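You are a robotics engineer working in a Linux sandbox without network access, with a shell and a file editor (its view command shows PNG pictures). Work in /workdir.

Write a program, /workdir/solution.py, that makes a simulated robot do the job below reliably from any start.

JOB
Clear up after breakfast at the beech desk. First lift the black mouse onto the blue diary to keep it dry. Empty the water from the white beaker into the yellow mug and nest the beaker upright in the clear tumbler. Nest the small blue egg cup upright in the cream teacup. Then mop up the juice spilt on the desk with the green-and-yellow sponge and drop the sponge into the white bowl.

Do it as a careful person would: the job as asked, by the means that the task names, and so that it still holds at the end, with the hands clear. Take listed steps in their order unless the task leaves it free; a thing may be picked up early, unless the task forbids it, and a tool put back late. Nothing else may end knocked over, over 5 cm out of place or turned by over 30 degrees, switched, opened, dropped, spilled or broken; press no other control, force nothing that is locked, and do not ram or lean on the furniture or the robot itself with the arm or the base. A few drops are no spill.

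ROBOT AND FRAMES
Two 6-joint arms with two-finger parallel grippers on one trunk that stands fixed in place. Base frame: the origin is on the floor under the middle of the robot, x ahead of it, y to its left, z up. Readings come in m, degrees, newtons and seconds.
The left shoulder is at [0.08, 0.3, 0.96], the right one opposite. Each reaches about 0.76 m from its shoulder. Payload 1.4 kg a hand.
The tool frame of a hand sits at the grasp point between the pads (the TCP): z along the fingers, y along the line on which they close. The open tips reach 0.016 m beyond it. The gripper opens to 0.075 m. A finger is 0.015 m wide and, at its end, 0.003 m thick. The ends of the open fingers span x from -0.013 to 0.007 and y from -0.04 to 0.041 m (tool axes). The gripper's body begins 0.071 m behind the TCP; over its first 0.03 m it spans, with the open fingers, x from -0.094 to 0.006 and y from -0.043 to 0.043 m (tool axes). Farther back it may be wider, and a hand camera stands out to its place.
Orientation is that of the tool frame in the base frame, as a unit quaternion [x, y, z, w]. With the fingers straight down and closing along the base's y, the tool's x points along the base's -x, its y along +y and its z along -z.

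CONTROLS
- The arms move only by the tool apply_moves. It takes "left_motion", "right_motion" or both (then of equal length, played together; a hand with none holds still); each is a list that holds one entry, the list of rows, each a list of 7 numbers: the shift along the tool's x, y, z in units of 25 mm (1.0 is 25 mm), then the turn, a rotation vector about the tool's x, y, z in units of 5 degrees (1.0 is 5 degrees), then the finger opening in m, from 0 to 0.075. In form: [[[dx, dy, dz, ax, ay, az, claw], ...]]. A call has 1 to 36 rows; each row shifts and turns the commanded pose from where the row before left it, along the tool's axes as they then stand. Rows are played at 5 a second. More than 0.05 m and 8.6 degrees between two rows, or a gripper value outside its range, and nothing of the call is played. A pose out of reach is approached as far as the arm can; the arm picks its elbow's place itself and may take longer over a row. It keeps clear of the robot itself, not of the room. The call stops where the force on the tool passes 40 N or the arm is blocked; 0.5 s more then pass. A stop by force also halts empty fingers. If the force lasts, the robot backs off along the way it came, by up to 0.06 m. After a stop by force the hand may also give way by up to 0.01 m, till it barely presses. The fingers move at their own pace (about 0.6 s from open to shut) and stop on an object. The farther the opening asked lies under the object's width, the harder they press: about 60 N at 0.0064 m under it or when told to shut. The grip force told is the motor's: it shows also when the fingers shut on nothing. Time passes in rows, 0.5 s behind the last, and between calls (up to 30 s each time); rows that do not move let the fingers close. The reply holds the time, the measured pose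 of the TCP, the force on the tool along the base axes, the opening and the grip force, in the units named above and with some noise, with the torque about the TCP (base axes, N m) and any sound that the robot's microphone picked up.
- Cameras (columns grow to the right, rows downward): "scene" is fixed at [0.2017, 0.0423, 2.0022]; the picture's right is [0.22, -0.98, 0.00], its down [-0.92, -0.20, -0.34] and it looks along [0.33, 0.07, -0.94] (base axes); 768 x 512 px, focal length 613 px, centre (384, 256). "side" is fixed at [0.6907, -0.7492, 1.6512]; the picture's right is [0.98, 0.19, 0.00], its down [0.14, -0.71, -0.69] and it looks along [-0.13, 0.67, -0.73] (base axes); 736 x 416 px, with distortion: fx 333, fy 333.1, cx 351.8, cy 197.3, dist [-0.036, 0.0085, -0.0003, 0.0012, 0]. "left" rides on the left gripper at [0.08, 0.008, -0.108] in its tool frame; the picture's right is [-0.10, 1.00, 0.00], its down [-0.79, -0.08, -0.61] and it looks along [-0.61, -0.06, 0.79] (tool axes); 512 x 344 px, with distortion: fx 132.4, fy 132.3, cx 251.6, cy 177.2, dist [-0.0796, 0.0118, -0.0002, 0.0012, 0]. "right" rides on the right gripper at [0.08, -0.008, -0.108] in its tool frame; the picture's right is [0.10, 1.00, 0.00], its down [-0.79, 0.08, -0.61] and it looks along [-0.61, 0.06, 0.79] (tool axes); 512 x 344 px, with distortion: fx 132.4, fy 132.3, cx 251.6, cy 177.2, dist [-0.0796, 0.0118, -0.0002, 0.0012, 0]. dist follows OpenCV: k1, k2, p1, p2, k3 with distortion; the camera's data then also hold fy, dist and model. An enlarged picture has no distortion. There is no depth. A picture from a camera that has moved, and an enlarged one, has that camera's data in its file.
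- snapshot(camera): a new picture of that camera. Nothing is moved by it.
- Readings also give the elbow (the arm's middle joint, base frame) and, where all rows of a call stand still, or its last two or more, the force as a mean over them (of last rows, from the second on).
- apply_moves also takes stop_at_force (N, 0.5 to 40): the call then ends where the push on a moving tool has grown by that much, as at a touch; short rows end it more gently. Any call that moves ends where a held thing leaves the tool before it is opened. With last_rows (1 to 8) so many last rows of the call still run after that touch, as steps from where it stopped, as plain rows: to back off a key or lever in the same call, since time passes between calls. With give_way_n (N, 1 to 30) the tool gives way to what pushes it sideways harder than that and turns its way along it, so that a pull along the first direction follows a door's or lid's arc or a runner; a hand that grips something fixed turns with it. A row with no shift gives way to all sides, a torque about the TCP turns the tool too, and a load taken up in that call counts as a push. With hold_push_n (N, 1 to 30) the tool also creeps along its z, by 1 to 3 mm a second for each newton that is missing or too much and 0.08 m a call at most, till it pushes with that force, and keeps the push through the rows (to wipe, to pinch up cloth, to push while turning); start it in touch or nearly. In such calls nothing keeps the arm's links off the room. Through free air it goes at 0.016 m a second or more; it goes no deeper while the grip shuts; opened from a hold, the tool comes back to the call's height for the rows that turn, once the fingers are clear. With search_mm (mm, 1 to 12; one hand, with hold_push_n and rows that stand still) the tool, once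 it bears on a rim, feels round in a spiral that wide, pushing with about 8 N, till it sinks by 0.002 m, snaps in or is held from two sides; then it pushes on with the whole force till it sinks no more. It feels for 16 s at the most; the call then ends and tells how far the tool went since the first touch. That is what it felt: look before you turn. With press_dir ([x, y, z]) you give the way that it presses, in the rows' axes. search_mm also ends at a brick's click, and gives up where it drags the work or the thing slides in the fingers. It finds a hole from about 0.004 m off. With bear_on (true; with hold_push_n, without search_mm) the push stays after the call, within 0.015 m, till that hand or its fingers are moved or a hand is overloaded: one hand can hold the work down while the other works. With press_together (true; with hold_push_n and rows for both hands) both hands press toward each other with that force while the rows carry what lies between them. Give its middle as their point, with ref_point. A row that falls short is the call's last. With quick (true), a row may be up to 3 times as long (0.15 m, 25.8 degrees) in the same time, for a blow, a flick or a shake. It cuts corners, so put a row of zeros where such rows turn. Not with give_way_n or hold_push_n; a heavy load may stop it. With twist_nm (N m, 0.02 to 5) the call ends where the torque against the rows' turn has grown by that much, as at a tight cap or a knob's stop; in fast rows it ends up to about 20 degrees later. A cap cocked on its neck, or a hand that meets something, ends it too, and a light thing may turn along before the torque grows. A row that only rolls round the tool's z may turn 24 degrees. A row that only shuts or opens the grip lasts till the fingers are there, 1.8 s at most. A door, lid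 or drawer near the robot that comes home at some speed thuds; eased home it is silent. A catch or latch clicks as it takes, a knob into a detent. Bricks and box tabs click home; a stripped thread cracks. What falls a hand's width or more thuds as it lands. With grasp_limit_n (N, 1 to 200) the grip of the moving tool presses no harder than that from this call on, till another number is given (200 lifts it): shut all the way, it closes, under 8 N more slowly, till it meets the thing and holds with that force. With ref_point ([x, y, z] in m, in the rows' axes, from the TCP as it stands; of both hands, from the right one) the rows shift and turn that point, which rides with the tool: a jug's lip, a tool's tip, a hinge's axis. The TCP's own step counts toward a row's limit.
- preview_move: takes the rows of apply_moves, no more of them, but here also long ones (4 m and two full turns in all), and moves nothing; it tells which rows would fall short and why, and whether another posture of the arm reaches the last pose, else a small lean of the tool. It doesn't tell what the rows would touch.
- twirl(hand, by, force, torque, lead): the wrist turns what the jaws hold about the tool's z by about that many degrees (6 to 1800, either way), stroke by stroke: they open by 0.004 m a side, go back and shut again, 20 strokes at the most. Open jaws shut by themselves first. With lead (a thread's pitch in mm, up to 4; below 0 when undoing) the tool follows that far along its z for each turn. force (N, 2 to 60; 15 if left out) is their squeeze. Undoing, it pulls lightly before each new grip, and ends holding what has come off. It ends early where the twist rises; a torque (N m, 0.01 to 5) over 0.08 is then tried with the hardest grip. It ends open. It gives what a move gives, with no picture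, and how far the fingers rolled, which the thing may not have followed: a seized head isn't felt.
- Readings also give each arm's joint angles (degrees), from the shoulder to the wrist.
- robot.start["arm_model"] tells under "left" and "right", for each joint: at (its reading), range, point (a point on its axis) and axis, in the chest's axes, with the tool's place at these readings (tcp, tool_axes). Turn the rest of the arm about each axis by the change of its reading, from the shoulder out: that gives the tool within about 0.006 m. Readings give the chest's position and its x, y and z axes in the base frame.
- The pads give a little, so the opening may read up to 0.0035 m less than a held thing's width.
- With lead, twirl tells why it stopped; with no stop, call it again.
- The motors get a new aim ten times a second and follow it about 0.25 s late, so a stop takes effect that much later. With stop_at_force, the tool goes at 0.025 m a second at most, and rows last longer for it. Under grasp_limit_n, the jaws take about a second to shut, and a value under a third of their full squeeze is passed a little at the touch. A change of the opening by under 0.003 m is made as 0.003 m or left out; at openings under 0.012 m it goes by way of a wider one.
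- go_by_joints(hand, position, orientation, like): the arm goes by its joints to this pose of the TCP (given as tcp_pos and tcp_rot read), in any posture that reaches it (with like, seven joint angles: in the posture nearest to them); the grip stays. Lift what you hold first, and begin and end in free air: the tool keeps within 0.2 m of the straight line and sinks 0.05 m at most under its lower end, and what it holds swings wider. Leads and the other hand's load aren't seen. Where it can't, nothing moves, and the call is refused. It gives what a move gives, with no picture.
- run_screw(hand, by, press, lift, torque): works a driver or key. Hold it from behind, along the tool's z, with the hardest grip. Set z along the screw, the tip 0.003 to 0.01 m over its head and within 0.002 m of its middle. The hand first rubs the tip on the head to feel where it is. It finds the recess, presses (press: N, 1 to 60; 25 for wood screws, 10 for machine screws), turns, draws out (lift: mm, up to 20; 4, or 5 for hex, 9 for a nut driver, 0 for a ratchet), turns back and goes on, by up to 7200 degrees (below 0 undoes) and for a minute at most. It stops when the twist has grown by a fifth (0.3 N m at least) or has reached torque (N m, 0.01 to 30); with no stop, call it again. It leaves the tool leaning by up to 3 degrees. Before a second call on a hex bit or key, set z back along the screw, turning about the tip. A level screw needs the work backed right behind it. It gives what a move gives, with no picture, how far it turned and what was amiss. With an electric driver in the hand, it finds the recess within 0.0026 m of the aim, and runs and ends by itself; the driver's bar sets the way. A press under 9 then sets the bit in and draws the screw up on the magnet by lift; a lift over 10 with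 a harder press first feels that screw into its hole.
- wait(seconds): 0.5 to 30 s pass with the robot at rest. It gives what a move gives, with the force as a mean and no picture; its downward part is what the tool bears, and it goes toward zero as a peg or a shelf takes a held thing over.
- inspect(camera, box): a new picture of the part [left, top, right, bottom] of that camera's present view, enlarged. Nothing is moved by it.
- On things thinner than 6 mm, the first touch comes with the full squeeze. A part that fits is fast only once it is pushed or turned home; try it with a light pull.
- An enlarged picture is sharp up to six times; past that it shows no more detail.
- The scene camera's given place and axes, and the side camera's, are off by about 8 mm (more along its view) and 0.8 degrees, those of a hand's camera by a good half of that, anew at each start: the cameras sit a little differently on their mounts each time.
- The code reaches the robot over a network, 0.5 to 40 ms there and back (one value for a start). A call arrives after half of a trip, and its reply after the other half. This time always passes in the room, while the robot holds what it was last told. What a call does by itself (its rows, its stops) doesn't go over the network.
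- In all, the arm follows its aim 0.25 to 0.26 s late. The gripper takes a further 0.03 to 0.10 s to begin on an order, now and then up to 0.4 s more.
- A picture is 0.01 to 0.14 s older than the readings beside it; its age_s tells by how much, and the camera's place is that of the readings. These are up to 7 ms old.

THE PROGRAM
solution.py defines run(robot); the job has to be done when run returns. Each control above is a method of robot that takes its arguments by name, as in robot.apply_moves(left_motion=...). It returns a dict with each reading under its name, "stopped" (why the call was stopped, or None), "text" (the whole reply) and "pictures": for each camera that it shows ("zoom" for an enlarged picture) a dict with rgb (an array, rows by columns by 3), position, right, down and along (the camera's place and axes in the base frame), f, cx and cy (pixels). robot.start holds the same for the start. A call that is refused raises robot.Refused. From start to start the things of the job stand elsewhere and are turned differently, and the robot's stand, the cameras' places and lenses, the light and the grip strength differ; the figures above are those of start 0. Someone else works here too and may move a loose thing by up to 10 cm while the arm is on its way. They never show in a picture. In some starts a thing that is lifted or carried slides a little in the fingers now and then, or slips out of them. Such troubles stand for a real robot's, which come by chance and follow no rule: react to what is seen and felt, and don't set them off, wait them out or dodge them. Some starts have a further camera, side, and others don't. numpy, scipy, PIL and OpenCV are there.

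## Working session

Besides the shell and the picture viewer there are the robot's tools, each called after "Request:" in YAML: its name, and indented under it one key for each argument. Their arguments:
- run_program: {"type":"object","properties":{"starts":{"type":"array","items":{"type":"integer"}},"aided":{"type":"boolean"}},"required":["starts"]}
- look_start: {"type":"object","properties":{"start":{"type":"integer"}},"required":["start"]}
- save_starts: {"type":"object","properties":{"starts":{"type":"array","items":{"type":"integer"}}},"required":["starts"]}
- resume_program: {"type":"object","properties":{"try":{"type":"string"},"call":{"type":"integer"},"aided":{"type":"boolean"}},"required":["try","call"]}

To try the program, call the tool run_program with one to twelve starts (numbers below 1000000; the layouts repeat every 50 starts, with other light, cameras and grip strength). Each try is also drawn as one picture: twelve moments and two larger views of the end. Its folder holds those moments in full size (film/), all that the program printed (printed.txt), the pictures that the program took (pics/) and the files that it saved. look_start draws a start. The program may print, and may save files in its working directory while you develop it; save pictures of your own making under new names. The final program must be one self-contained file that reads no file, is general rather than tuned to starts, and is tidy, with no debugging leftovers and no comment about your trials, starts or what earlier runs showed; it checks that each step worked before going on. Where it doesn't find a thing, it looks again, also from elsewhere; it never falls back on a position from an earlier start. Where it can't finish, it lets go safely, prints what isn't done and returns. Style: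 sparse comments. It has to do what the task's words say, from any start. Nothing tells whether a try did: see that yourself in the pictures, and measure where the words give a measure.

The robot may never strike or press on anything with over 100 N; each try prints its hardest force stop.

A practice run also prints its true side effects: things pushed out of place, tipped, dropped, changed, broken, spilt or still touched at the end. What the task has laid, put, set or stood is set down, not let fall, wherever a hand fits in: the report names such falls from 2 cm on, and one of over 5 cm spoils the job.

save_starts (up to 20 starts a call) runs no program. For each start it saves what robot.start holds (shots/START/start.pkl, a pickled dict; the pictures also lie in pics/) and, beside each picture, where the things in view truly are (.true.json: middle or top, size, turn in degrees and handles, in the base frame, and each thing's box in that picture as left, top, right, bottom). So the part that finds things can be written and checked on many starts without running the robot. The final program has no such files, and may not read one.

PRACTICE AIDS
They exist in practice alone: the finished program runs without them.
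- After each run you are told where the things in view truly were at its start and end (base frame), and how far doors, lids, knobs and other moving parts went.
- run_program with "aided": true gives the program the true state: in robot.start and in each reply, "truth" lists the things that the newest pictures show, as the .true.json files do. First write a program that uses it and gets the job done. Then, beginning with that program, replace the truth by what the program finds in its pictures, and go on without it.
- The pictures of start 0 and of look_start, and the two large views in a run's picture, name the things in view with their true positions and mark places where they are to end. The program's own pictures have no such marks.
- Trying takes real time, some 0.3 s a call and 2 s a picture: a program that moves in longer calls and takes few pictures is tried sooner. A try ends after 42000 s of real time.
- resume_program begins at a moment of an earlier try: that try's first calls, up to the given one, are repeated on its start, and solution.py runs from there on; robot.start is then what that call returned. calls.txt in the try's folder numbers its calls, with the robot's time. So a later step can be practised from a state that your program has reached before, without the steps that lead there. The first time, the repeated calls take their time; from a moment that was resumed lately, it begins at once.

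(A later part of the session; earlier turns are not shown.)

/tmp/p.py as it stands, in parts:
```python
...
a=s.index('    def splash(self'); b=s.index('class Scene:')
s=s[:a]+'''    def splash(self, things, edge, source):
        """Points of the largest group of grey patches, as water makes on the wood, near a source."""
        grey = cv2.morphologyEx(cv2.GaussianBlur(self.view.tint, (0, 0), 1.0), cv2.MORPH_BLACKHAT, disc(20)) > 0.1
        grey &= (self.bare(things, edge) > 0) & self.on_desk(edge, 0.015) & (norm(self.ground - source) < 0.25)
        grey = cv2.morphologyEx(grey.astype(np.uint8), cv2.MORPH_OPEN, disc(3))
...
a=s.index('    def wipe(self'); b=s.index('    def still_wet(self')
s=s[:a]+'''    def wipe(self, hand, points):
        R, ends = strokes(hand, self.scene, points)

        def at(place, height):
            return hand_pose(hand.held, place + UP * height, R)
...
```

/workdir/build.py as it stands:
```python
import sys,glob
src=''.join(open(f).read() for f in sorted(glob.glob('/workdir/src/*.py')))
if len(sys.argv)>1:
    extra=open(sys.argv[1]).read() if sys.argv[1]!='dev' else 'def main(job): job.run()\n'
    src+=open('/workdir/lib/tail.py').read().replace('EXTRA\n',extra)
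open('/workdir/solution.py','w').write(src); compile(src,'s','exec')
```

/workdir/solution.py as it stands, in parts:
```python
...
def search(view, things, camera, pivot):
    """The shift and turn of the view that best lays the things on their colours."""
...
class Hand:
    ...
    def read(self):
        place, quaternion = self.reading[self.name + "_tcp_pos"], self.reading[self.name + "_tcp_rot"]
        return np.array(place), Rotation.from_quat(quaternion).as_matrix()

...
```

Request:
run_program:
  starts: [3,5,9,13,42,26,31,17]
  aided: true

```text
start 3: the simulator could not run this start; take another

start 5: the program ran to its end; ended at 444 s after 317 calls; force stops 0; side effects: none; picture: runs/033_start5/film.png
truly, at the start (base frame, m): computer mouse middle [0.641, -0.241, 0.81], turned 104.0 degrees; diary middle [0.525, -0.387, 0.8], turned 2.0 degrees; tape water cup middle [0.662, 0.197, 0.835], turned 115.0 degrees; mug middle [0.557, 0.037, 0.837], turned 26.0 degrees; tumbler middle [0.51, 0.187, 0.836], turned -104.0 degrees; egg cup middle [0.484, -0.203, 0.821], turned -83.0 degrees; teacup middle [0.598, -0.112, 0.821], turned 92.0 degrees; sponge middle [0.649, 0.361, 0.806]; cereal bowl middle [0.554, 0.546, 0.824], turned -114.0 degrees; audio lead middle [0.726, -0.301, 0.792]; keyboard key y middle [0.768, 0.216, 0.817], slid to -0.0 (shut 0.0, open 0.002); keyboard space key middle [0.743, 0.132, 0.818], slid to -0.0 (shut 0.0, open 0.002); keyboard key x middle [0.768, 0.196, 0.817], slid to -0.0 (shut 0.0, open 0.002); keyboard minus key middle [0.751, -0.133, 0.82], slid to -0.0 (shut 0.0, open 0.002); keyboard key c middle [0.768, 0.177, 0.818], slid to -0.0 (shut 0.0, open 0.002); keyboard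 key v middle [0.768, 0.157, 0.818], slid to -0.0 (shut 0.0, open 0.002)
truly, at the end (base frame, m): computer mouse middle [0.641, -0.241, 0.81], turned 104.0 degrees; diary middle [0.525, -0.387, 0.8], turned 2.0 degrees; tape water cup middle [0.662, 0.197, 0.835], turned 115.0 degrees; mug middle [0.557, 0.037, 0.837], turned 26.0 degrees; tumbler middle [0.51, 0.187, 0.836], turned -104.0 degrees; egg cup middle [0.598, -0.123, 0.828], turned -136.0 degrees; teacup middle [0.598, -0.111, 0.821], turned 92.0 degrees; sponge middle [0.649, 0.361, 0.806]; cereal bowl middle [0.554, 0.546, 0.824], turned -114.0 degrees; audio lead middle [0.726, -0.301, 0.792]
truly, parts that move: keyboard key y slides from 0 (shut) to 2 (open) mm: -0 at the start, -0 to -0 on the way, -0 at the end; keyboard space key slides from 0 (shut) to 2 (open) mm: -0 at the start, -0 to -0 on the way, -0 at the end; keyboard key x slides from 0 (shut) to 2 (open) mm: -0 at the start, -0 to -0 on the way, -0 at the end; keyboard minus key slides from 0 (shut) to 2 (open) mm: -0 at the start, -0 to -0 on the way, -0 at the end; keyboard key c slides from 0 (shut) to 2 (open) mm: -0 at the start, -0 to -0 on the way, -0 at the end; keyboard key v slides from 0 (shut) to 2 (open) mm: -0 at the start, -0 to -0 on the way, -0 at the end; keyboard plus key slides from 0 (shut) to 2 (open) mm: -0 at the start, -0 to -0 on the way, -0 at the end; keyboard right key slides from 0 (shut) to 2 (open) mm: -0 at the start, -0 to -0 on the way, -0 at the end
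egg cup None
sim 442 real 4403

start 9: the program ran to its end; ended at 459 s after 321 calls; force stops 0; side effects: none; picture: runs/033_start9/film.png
truly, at the start (base frame, m): computer mouse middle [0.63, -0.404, 0.81], turned 173.0 degrees; diary middle [0.525, -0.537, 0.8], turned 2.0 degrees; tape water cup middle [0.665, -0.049, 0.835], turned -93.0 degrees; mug middle [0.55, -0.07, 0.837], turned 34.0 degrees; tumbler middle [0.52, 0.076, 0.836], turned -170.0 degrees; egg cup middle [0.512, -0.393, 0.821], turned -168.0 degrees; teacup middle [0.545, -0.254, 0.821], turned -156.0 degrees; sponge middle [0.676, 0.224, 0.806]; cereal bowl middle [0.641, 0.468, 0.824], turned -94.0 degrees; amplifier middle [0.634, 0.54, 0.696], turned -90.0 degrees; memory stick dock middle [0.76, 0.43, 0.802], turned -90.0 degrees; desk pedestal first drawer middle [0.619, 0.522, 0.579], slid to 0.0 (shut 0.0, open 0.296); keyboard key y middle [0.768, 0.066, 0.817], slid to -0.0 (shut 0.0, open 0.002)
truly, at the end (base frame, m): computer mouse middle [0.63, -0.404, 0.81], turned 173.0 degrees; diary middle [0.525, -0.537, 0.8], turned 2.0 degrees; tape water cup middle [0.665, -0.049, 0.835], turned -93.0 degrees; mug middle [0.55, -0.07, 0.837], turned 34.0 degrees; tumbler middle [0.52, 0.076, 0.836], turned -170.0 degrees; egg cup middle [0.556, -0.249, 0.828], turned 101.0 degrees; teacup middle [0.545, -0.254, 0.821], turned -156.0 degrees; sponge middle [0.676, 0.224, 0.806]; cereal bowl middle [0.641, 0.468, 0.824], turned -94.0 degrees
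truly, parts that move: desk pedestal first drawer slides from 0 (shut) to 296 (open) mm: 0 at the start, 0 to 0 on the way, 0 at the end; keyboard key y slides from 0 (shut) to 2 (open) mm: -0 at the start, -0 to -0 on the way, -0 at the end; keyboard key x slides from 0 (shut) to 2 (open) mm: -0 at the start, -0 to -0 on the way, -0 at the end; keyboard key a slides from 0 (shut) to 2 (open) mm: -0 at the start, -0 to -0 on the way, -0 at the end; keyboard key c slides from 0 (shut) to 2 (open) mm: -0 at the start, -0 to -0 on the way, -0 at the end; keyboard key s slides from 0 (shut) to 2 (open) mm: -0 at the start, -0 to -0 on the way, -0 at the end; keyboard minus key slides from 0 (shut) to 2 (open) mm: -0 at the start, -0 to -0 on the way, -0 at the end; keyboard plus key slides from 0 (shut) to 2 (open) mm: -0 at the start, -0 to -0 on the way, -0 at the end
egg cup None
sim 457 real 4550

start 13: the program ran to its end; ended at 551 s after 361 calls; force stops 0; side effects: none; picture: runs/033_start13/film.png
truly, at the start (base frame, m): computer mouse middle [0.633, -0.243, 0.81], turned -100.0 degrees; diary middle [0.525, -0.387, 0.8], turned 2.0 degrees; tape water cup middle [0.531, 0.123, 0.835], turned 146.0 degrees; mug middle [0.629, 0.01, 0.837], turned 172.0 degrees; tumbler middle [0.562, 0.239, 0.836], turned -69.0 degrees; egg cup middle [0.482, -0.233, 0.821], turned 15.0 degrees; teacup middle [0.633, -0.121, 0.821], turned 101.0 degrees; sponge middle [0.633, 0.392, 0.806]; cereal bowl middle [0.558, 0.562, 0.824], turned 47.0 degrees; audio lead middle [0.726, -0.301, 0.792]; keyboard key y middle [0.768, 0.216, 0.817], slid to -0.0 (shut 0.0, open 0.002); keyboard space key middle [0.743, 0.132, 0.818], slid to -0.0 (shut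 0.0, open 0.002); keyboard key x middle [0.768, 0.196, 0.817], slid to -0.0 (shut 0.0, open 0.002); keyboard minus key middle [0.751, -0.133, 0.82], slid to -0.0 (shut 0.0, open 0.002); keyboard key c middle [0.768, 0.177, 0.818], slid to -0.0 (shut 0.0, open 0.002); keyboard key v middle [0.768, 0.157, 0.818], slid to -0.0 (shut 0.0, open 0.002)
truly, at the end (base frame, m): computer mouse middle [0.633, -0.243, 0.81], turned -101.0 degrees; diary middle [0.525, -0.387, 0.8], turned 2.0 degrees; tape water cup middle [0.531, 0.123, 0.835], turned 146.0 degrees; mug middle [0.629, 0.01, 0.837], turned 172.0 degrees; tumbler middle [0.562, 0.239, 0.836], turned -69.0 degrees; egg cup middle [0.635, -0.133, 0.828], turned 166.0 degrees; teacup middle [0.633, -0.121, 0.821], turned 101.0 degrees; sponge middle [0.633, 0.392, 0.806]; cereal bowl middle [0.558, 0.562, 0.824], turned 47.0 degrees
truly, parts that move: keyboard key y slides from 0 (shut) to 2 (open) mm: -0 at the start, -0 to -0 on the way, -0 at the end; keyboard space key slides from 0 (shut) to 2 (open) mm: -0 at the start, -0 to -0 on the way, -0 at the end; keyboard key x slides from 0 (shut) to 2 (open) mm: -0 at the start, -0 to -0 on the way, -0 at the end; keyboard minus key slides from 0 (shut) to 2 (open) mm: -0 at the start, -0 to -0 on the way, -0 at the end; keyboard key c slides from 0 (shut) to 2 (open) mm: -0 at the start, -0 to -0 on the way, -0 at the end; keyboard key v slides from 0 (shut) to 2 (open) mm: -0 at the start, -0 to -0 on the way, -0 at the end; keyboard plus key slides from 0 (shut) to 2 (open) mm: -0 at the start, -0 to -0 on the way, -0 at the end; keyboard right key slides from 0 (shut) to 2 (open) mm: -0 at the start, -0 to -0 on the way, -0 at the end
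egg cup None
sim 549 real 5146

start 42: the program ran to its end; ended at 450 s after 327 calls; force stops 0; side effects: none; picture: runs/033_start42/film.png
truly, at the start (base frame, m): computer mouse middle [0.677, -0.307, 0.81], turned -74.0 degrees; diary middle [0.575, -0.437, 0.8], turned 2.0 degrees; tape water cup middle [0.562, 0.134, 0.835], turned -32.0 degrees; mug middle [0.572, -0.029, 0.837], turned -75.0 degrees; tumbler middle [0.708, 0.202, 0.836], turned -173.0 degrees; egg cup middle [0.535, -0.242, 0.821], turned 48.0 degrees; teacup middle [0.678, -0.168, 0.821], turned -94.0 degrees; sponge middle [0.743, 0.332, 0.806]; cereal bowl middle [0.597, 0.482, 0.824], turned -63.0 degrees; audio lead middle [0.776, -0.351, 0.792]; keyboard minus key middle [0.801, -0.183, 0.82], slid to -0.0 (shut 0.0, open 0.002); keyboard plus key middle [0.801, -0.143, 0.82], slid to -0.0 (shut 0.0, open 0.002); keyboard key y middle [0.818, 0.166, 0.817], slid to -0.0 (shut 0.0, open 0.002)
truly, at the end (base frame, m): computer mouse middle [0.677, -0.307, 0.81], turned -74.0 degrees; diary middle [0.575, -0.437, 0.8], turned 2.0 degrees; tape water cup middle [0.562, 0.134, 0.835], turned -32.0 degrees; mug middle [0.572, -0.029, 0.837], turned -75.0 degrees; tumbler middle [0.708, 0.202, 0.836], turned -173.0 degrees; egg cup middle [0.681, -0.156, 0.828], turned 26.0 degrees; teacup middle [0.68, -0.168, 0.821], turned -95.0 degrees; sponge middle [0.743, 0.332, 0.806]; cereal bowl middle [0.597, 0.482, 0.824], turned -63.0 degrees
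truly, parts that move: keyboard minus key slides from 0 (shut) to 2 (open) mm: -0 at the start, -0 to -0 on the way, -0 at the end; keyboard plus key slides from 0 (shut) to 2 (open) mm: -0 at the start, -0 to -0 on the way, -0 at the end; keyboard key y slides from 0 (shut) to 2 (open) mm: -0 at the start, -0 to -0 on the way, -0 at the end; keyboard key x slides from 0 (shut) to 2 (open) mm: -0 at the start, -0 to -0 on the way, -0 at the end; keyboard key c slides from 0 (shut) to 2 (open) mm: -0 at the start, -0 to -0 on the way, -0 at the end; keyboard space key slides from 0 (shut) to 2 (open) mm: -0 at the start, -0 to -0 on the way, -0 at the end; keyboard key a slides from 0 (shut) to 2 (open) mm: -0 at the start, -0 to -0 on the way, -0 at the end; keyboard key s slides from 0 (shut) to 2 (open) mm: -0 at the start, -0 to -0 on the way, -0 at the end
egg cup None
sim 447 real 4519

start 26: the program ran to its end; ended at 466 s after 331 calls; force stops 0; side effects: none; picture: runs/033_start26/film.png
truly, at the start (base frame, m): computer mouse middle [0.651, -0.284, 0.81], turned -165.0 degrees; diary middle [0.525, -0.437, 0.8], turned 2.0 degrees; tape water cup middle [0.656, 0.179, 0.835], turned 33.0 degrees; mug middle [0.59, -0.013, 0.837], turned 147.0 degrees; tumbler middle [0.546, 0.127, 0.836], turned 74.0 degrees; egg cup middle [0.552, -0.315, 0.821], turned 110.0 degrees; teacup middle [0.503, -0.16, 0.821], turned 102.0 degrees; sponge middle [0.701, 0.409, 0.806]; cereal bowl middle [0.581, 0.584, 0.824], turned 174.0 degrees; audio lead middle [0.726, -0.351, 0.792]; keyboard minus key middle [0.751, -0.183, 0.82], slid to -0.0 (shut 0.0, open 0.002); keyboard plus key middle [0.751, -0.143, 0.82], slid to -0.0 (shut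 0.0, open 0.002); keyboard key y middle [0.768, 0.166, 0.817], slid to -0.0 (shut 0.0, open 0.002); keyboard right key middle [0.779, -0.183, 0.82], slid to -0.0 (shut 0.0, open 0.002); keyboard key x middle [0.768, 0.146, 0.817], slid to -0.0 (shut 0.0, open 0.002); keyboard space key middle [0.743, 0.082, 0.818], slid to -0.0 (shut 0.0, open 0.002)
truly, at the end (base frame, m): computer mouse middle [0.651, -0.284, 0.81], turned -165.0 degrees; diary middle [0.525, -0.437, 0.8], turned 2.0 degrees; tape water cup middle [0.656, 0.179, 0.835], turned 33.0 degrees; mug middle [0.59, -0.013, 0.837], turned 147.0 degrees; tumbler middle [0.546, 0.127, 0.836], turned 74.0 degrees; egg cup middle [0.506, -0.172, 0.828], turned 77.0 degrees; teacup middle [0.503, -0.16, 0.821], turned 102.0 degrees; sponge middle [0.701, 0.409, 0.806]; cereal bowl middle [0.581, 0.584, 0.824], turned 174.0 degrees
truly, parts that move: keyboard minus key slides from 0 (shut) to 2 (open) mm: -0 at the start, -0 to -0 on the way, -0 at the end; keyboard plus key slides from 0 (shut) to 2 (open) mm: -0 at the start, -0 to -0 on the way, -0 at the end; keyboard key y slides from 0 (shut) to 2 (open) mm: -0 at the start, -0 to -0 on the way, -0 at the end; keyboard right key slides from 0 (shut) to 2 (open) mm: -0 at the start, -0 to -0 on the way, -0 at the end; keyboard key x slides from 0 (shut) to 2 (open) mm: -0 at the start, -0 to -0 on the way, -0 at the end; keyboard space key slides from 0 (shut) to 2 (open) mm: -0 at the start, -0 to -0 on the way, -0 at the end; keyboard left key slides from 0 (shut) to 2 (open) mm: -0 at the start, -0 to -0 on the way, -0 at the end; keyboard down key slides from 0 (shut) to 2 (open) mm: -0 at the start, -0 to -0 on the way, -0 at the end
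egg cup None
sim 464 real 4752

start 31: the program ran to its end; ended at 395 s after 263 calls; force stops 0; side effects: none; picture: runs/033_start31/film.png
truly, at the start (base frame, m): computer mouse middle [0.684, -0.289, 0.81], turned 76.0 degrees; diary middle [0.575, -0.437, 0.8], turned 2.0 degrees; tape water cup middle [0.683, 0.144, 0.835], turned -6.0 degrees; mug middle [0.676, -0.009, 0.837], turned -106.0 degrees; tumbler middle [0.567, 0.127, 0.836], turned -62.0 degrees; egg cup middle [0.53, -0.278, 0.821], turned -89.0 degrees; teacup middle [0.656, -0.161, 0.821], turned -137.0 degrees; sponge middle [0.698, 0.268, 0.806]; cereal bowl middle [0.587, 0.565, 0.824], turned 173.0 degrees; audio lead middle [0.776, -0.351, 0.792]; keyboard minus key middle [0.801, -0.183, 0.82], slid to -0.0 (shut 0.0, open 0.002); keyboard plus key middle [0.801, -0.143, 0.82], slid to -0.0 (shut 0.0, open 0.002); keyboard key y middle [0.818, 0.166, 0.817], slid to -0.0 (shut 0.0, open 0.002); keyboard right key middle [0.829, -0.183, 0.82], slid to -0.0 (shut 0.0, open 0.002)
truly, at the end (base frame, m): computer mouse middle [0.684, -0.289, 0.81], turned 76.0 degrees; diary middle [0.575, -0.437, 0.8], turned 2.0 degrees; tape water cup middle [0.683, 0.144, 0.835], turned -6.0 degrees; mug middle [0.676, -0.009, 0.837], turned -106.0 degrees; tumbler middle [0.567, 0.127, 0.836], turned -62.0 degrees; egg cup middle [0.665, -0.152, 0.828], turned -101.0 degrees; teacup middle [0.656, -0.161, 0.821], turned -137.0 degrees; sponge middle [0.698, 0.268, 0.806]; cereal bowl middle [0.587, 0.565, 0.824], turned 173.0 degrees
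truly, parts that move: keyboard minus key slides from 0 (shut) to 2 (open) mm: -0 at the start, -0 to -0 on the way, -0 at the end; keyboard plus key slides from 0 (shut) to 2 (open) mm: -0 at the start, -0 to -0 on the way, -0 at the end; keyboard key y slides from 0 (shut) to 2 (open) mm: -0 at the start, -0 to -0 on the way, -0 at the end; keyboard right key slides from 0 (shut) to 2 (open) mm: -0 at the start, -0 to -0 on the way, -0 at the end; keyboard key x slides from 0 (shut) to 2 (open) mm: -0 at the start, -0 to -0 on the way, -0 at the end; keyboard key c slides from 0 (shut) to 2 (open) mm: -0 at the start, -0 to -0 on the way, -0 at the end; keyboard space key slides from 0 (shut) to 2 (open) mm: -0 at the start, -0 to -0 on the way, -0 at the end; keyboard key a slides from 0 (shut) to 2 (open) mm: -0 at the start, -0 to -0 on the way, -0 at the end
egg cup None
sim 393 real 4069

start 17: the program ran to its end; ended at 417 s after 301 calls; force stops 0; side effects: none; picture: runs/033_start17/film.png
truly, at the start (base frame, m): computer mouse middle [0.682, -0.261, 0.81], turned 119.0 degrees; diary middle [0.575, -0.387, 0.8], turned 2.0 degrees; tape water cup middle [0.666, 0.18, 0.835], turned 132.0 degrees; mug middle [0.689, -0.06, 0.837], turned -86.0 degrees; tumbler middle [0.55, 0.235, 0.836], turned -137.0 degrees; egg cup middle [0.548, -0.235, 0.821], turned -18.0 degrees; teacup middle [0.564, -0.087, 0.821], turned -100.0 degrees; sponge middle [0.727, 0.329, 0.806]; cereal bowl middle [0.6, 0.647, 0.824], turned 84.0 degrees; audio lead middle [0.776, -0.301, 0.792]; keyboard space key middle [0.793, 0.132, 0.818], slid to -0.0 (shut 0.0, open 0.002); keyboard key y middle [0.818, 0.216, 0.817], slid to -0.0 (shut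 0.0, open 0.002); keyboard key x middle [0.818, 0.196, 0.817], slid to -0.0 (shut 0.0, open 0.002); keyboard minus key middle [0.801, -0.133, 0.82], slid to -0.0 (shut 0.0, open 0.002); keyboard key c middle [0.818, 0.177, 0.818], slid to -0.0 (shut 0.0, open 0.002); keyboard key v middle [0.818, 0.157, 0.818], slid to -0.0 (shut 0.0, open 0.002)
truly, at the end (base frame, m): computer mouse middle [0.682, -0.261, 0.81], turned 119.0 degrees; diary middle [0.575, -0.387, 0.8], turned 2.0 degrees; tape water cup middle [0.666, 0.18, 0.835], turned 132.0 degrees; mug middle [0.689, -0.06, 0.837], turned -86.0 degrees; tumbler middle [0.55, 0.235, 0.836], turned -137.0 degrees; egg cup middle [0.566, -0.075, 0.828], turned -162.0 degrees; teacup middle [0.564, -0.087, 0.821], turned -100.0 degrees; sponge middle [0.727, 0.329, 0.806]; cereal bowl middle [0.6, 0.647, 0.824], turned 84.0 degrees
truly, parts that move: keyboard space key slides from 0 (shut) to 2 (open) mm: -0 at the start, -0 to -0 on the way, -0 at the end; keyboard key y slides from 0 (shut) to 2 (open) mm: -0 at the start, -0 to -0 on the way, -0 at the end; keyboard key x slides from 0 (shut) to 2 (open) mm: -0 at the start, -0 to -0 on the way, -0 at the end; keyboard minus key slides from 0 (shut) to 2 (open) mm: -0 at the start, -0 to -0 on the way, -0 at the end; keyboard key c slides from 0 (shut) to 2 (open) mm: -0 at the start, -0 to -0 on the way, -0 at the end; keyboard key v slides from 0 (shut) to 2 (open) mm: -0 at the start, -0 to -0 on the way, -0 at the end; keyboard key a slides from 0 (shut) to 2 (open) mm: -0 at the start, -0 to -0 on the way, -0 at the end; keyboard key s slides from 0 (shut) to 2 (open) mm: -0 at the start, -0 to -0 on the way, -0 at the end
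egg cup None
sim 414 real 4141
```

```bash
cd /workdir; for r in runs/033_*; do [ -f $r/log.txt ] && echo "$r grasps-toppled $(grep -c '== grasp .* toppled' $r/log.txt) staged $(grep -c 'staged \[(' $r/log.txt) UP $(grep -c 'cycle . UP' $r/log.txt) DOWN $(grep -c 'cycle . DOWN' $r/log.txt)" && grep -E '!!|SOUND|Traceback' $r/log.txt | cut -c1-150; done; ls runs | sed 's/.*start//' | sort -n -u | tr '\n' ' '
```

```text
runs/033_start13 grasps-toppled 7 staged 3 UP 3 DOWN 0
runs/033_start17 grasps-toppled 5 staged 3 UP 3 DOWN 0
runs/033_start26 grasps-toppled 6 staged 3 UP 3 DOWN 0
  88.0 !! Trouble the toppled egg cup is not where it was
runs/033_start3 grasps-toppled 3 staged 1 UP 1 DOWN 0
runs/033_start31 grasps-toppled 5 staged 3 UP 3 DOWN 0
runs/033_start42 grasps-toppled 5 staged 3 UP 3 DOWN 0
 393.8 !! Trouble the right hand was stopped: stopped in row 8 (right hand): the held thing left the tool; the commanded pose is now the measured one
runs/033_start5 grasps-toppled 6 staged 3 UP 3 DOWN 0
runs/033_start9 grasps-toppled 6 staged 3 UP 3 DOWN 0
0 1 2 3 4 5 6 7 9 10 11 12 13 14 15 17 18 21 22 23 24 26 31 33 34 35 36 37 38 39 40 41 42 43 44 45 46 47 48 49 55 58 59 61 62 63 66 69 70 71 75 86 89 92 101 102 103 104 107 109 117 123 127 128 129 130 131 132 133 134 139 151 158 159 164 168 174 182 
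```

```bash
cd /workdir && python3 build.py && python3 - <<'E'
import ast,re,collections
s=open('solution.py').read(); t=ast.parse(s)
print(len(s.splitlines()),'lines; long:',[i+1 for i,l in enumerate(s.splitlines()) if len(l)>120])
words=collections.Counter(re.findall(r'[A-Za-z_]\w*',s))
defs={n.name for n in ast.walk(t) if isinstance(n,(ast.FunctionDef,ast.ClassDef))}|{n.id for n in ast.walk(t) if isinstance(n,ast.Name) and isinstance(n.ctx,ast.Store)}|{n.attr for n in ast.walk(t) if isinstance(n,ast.Attribute) and isinstance(n.ctx,ast.Store)}
print('once:',[d for d in defs if words[d]<2])
for f in ast.walk(t):
    if isinstance(f,ast.FunctionDef):
        loads={n.id for n in ast.walk(f) if isinstance(n,ast.Name) and isinstance(n.ctx,ast.Load)}
        un=[n.id for n in ast.walk(f) if isinstance(n,ast.Name) and isinstance(n.ctx,ast.Store) and n.id not in loads and n.id!='_']+[a.arg for a in f.args.args if a.arg not in loads and a.arg!='self']
        if un: print(f.name,un)
print([l.strip() for l in s.splitlines() if re.search(r'\bopen\(|pickle|truth|print\(|imwrite|sleep|os\.',l)])
for l in s.splitlines():
    if '#' in l and '----' not in l: print(l.strip())
E
diff exp/solution_029.py solution.py | grep -c '^[<>]'
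```

```text
2147 lines; long: []
once: []
['print("Not done: " + "; ".join(undone) if undone else "All done.")']
# A straight elbow may fold the wrong way.
# Seen from right above, a cup shows none of its colour.
# A load is kept over the desk.
# Held by the fingers' ends, it pours past them.
# It can be stood up by an arm that is near and that its mouth points to.
# The fingers slide along it a little, so it turns less than they do.
# Held with its foot toward the camera, it would have to be stood from below the desk's top.
# -- seeing
# -- moving
# The soft arm rises as the beaker gets lighter.
# -- the steps
219
```

```bash
cd /workdir && rm -rf src_034 && cp -r src src_034 && cp solution.py exp/solution_034.py && grep -c "dev harness" solution.py; cat tools/ends.py
```

```text
0
"end state of runs from their pics/ folder (works for plain builds): plan view of the last survey + first/last crop of the puddle"
import sys,json,glob,os; sys.path.insert(0,'/workdir/lib')
from dev import *
def load(j):
    d=json.load(open(j)); d['rgb']=cv2.imread(j[:-4]+'png')[...,::-1]; return d
def surveys(run):
    out=[]
    for j in sorted(glob.glob(run+'/pics/*.json'),key=lambda f:int(os.path.basename(f).split('_')[0])):
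        if 'true' in j or os.path.basename(j).startswith('000'): continue
        d=json.load(open(j))
        if j.endswith('_scene.json'): out.append([j])
        elif j.endswith('_zoom.json') and out and d['position'][2]>1.8 and d['along'][2]<-.85: out[-1].append(j)
    return out
def enh(im):
    m=np.median(im.reshape(-1,3),0); return np.clip(128+np.log((im+4)/(m+4))*420,0,255).astype(np.uint8)[...,::-1].copy()
rows=[]
start=lambda run:json.load(open(run+'/pics/000_scene.json'))
for run in sys.argv[1:]:
    S=surveys(run); cam=start(run); full=lambda j:{**cam,**load(j)}
    V=lambda s:[View(full(j)) for j in s]
    tiles=lambda vs:[v for v in vs if v.f<vs[0].f*3.2]
    a=plan_view(tiles(V(S[0]))); b=plan_view(tiles(V(S[-1])))
    close=next(v for s in S[::-1] for vs in [V(s)] for v in vs if v.f>vs[0].f*5.8); close.raw=cv2.GaussianBlur(close.raw,(0,0),1.2)
    c=close.on_plane(close.size/2,DESK); u=np.round(a.project(c)).astype(int); h=100; cut=lambda v:np.pad(v.raw,((h,h),(h,h),(0,0)))[u[1]:u[1]+2*h,u[0]:u[0]+2*h]
    top=cv2.resize(np.clip(b.raw[150:450,130:1480]*1.35,0,255).astype(np.uint8)[...,::-1],(900,200),interpolation=cv2.INTER_AREA)
    im=np.hstack([top,enh(cut(a)),enh(cut(plan_view([close]))),enh(cut(b))]); cv2.putText(im,run[5:],(3,15),0,0.55,(0,255,255),2); rows.append(im)
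cv2.imwrite('view/a.png',np.vstack(rows))
```

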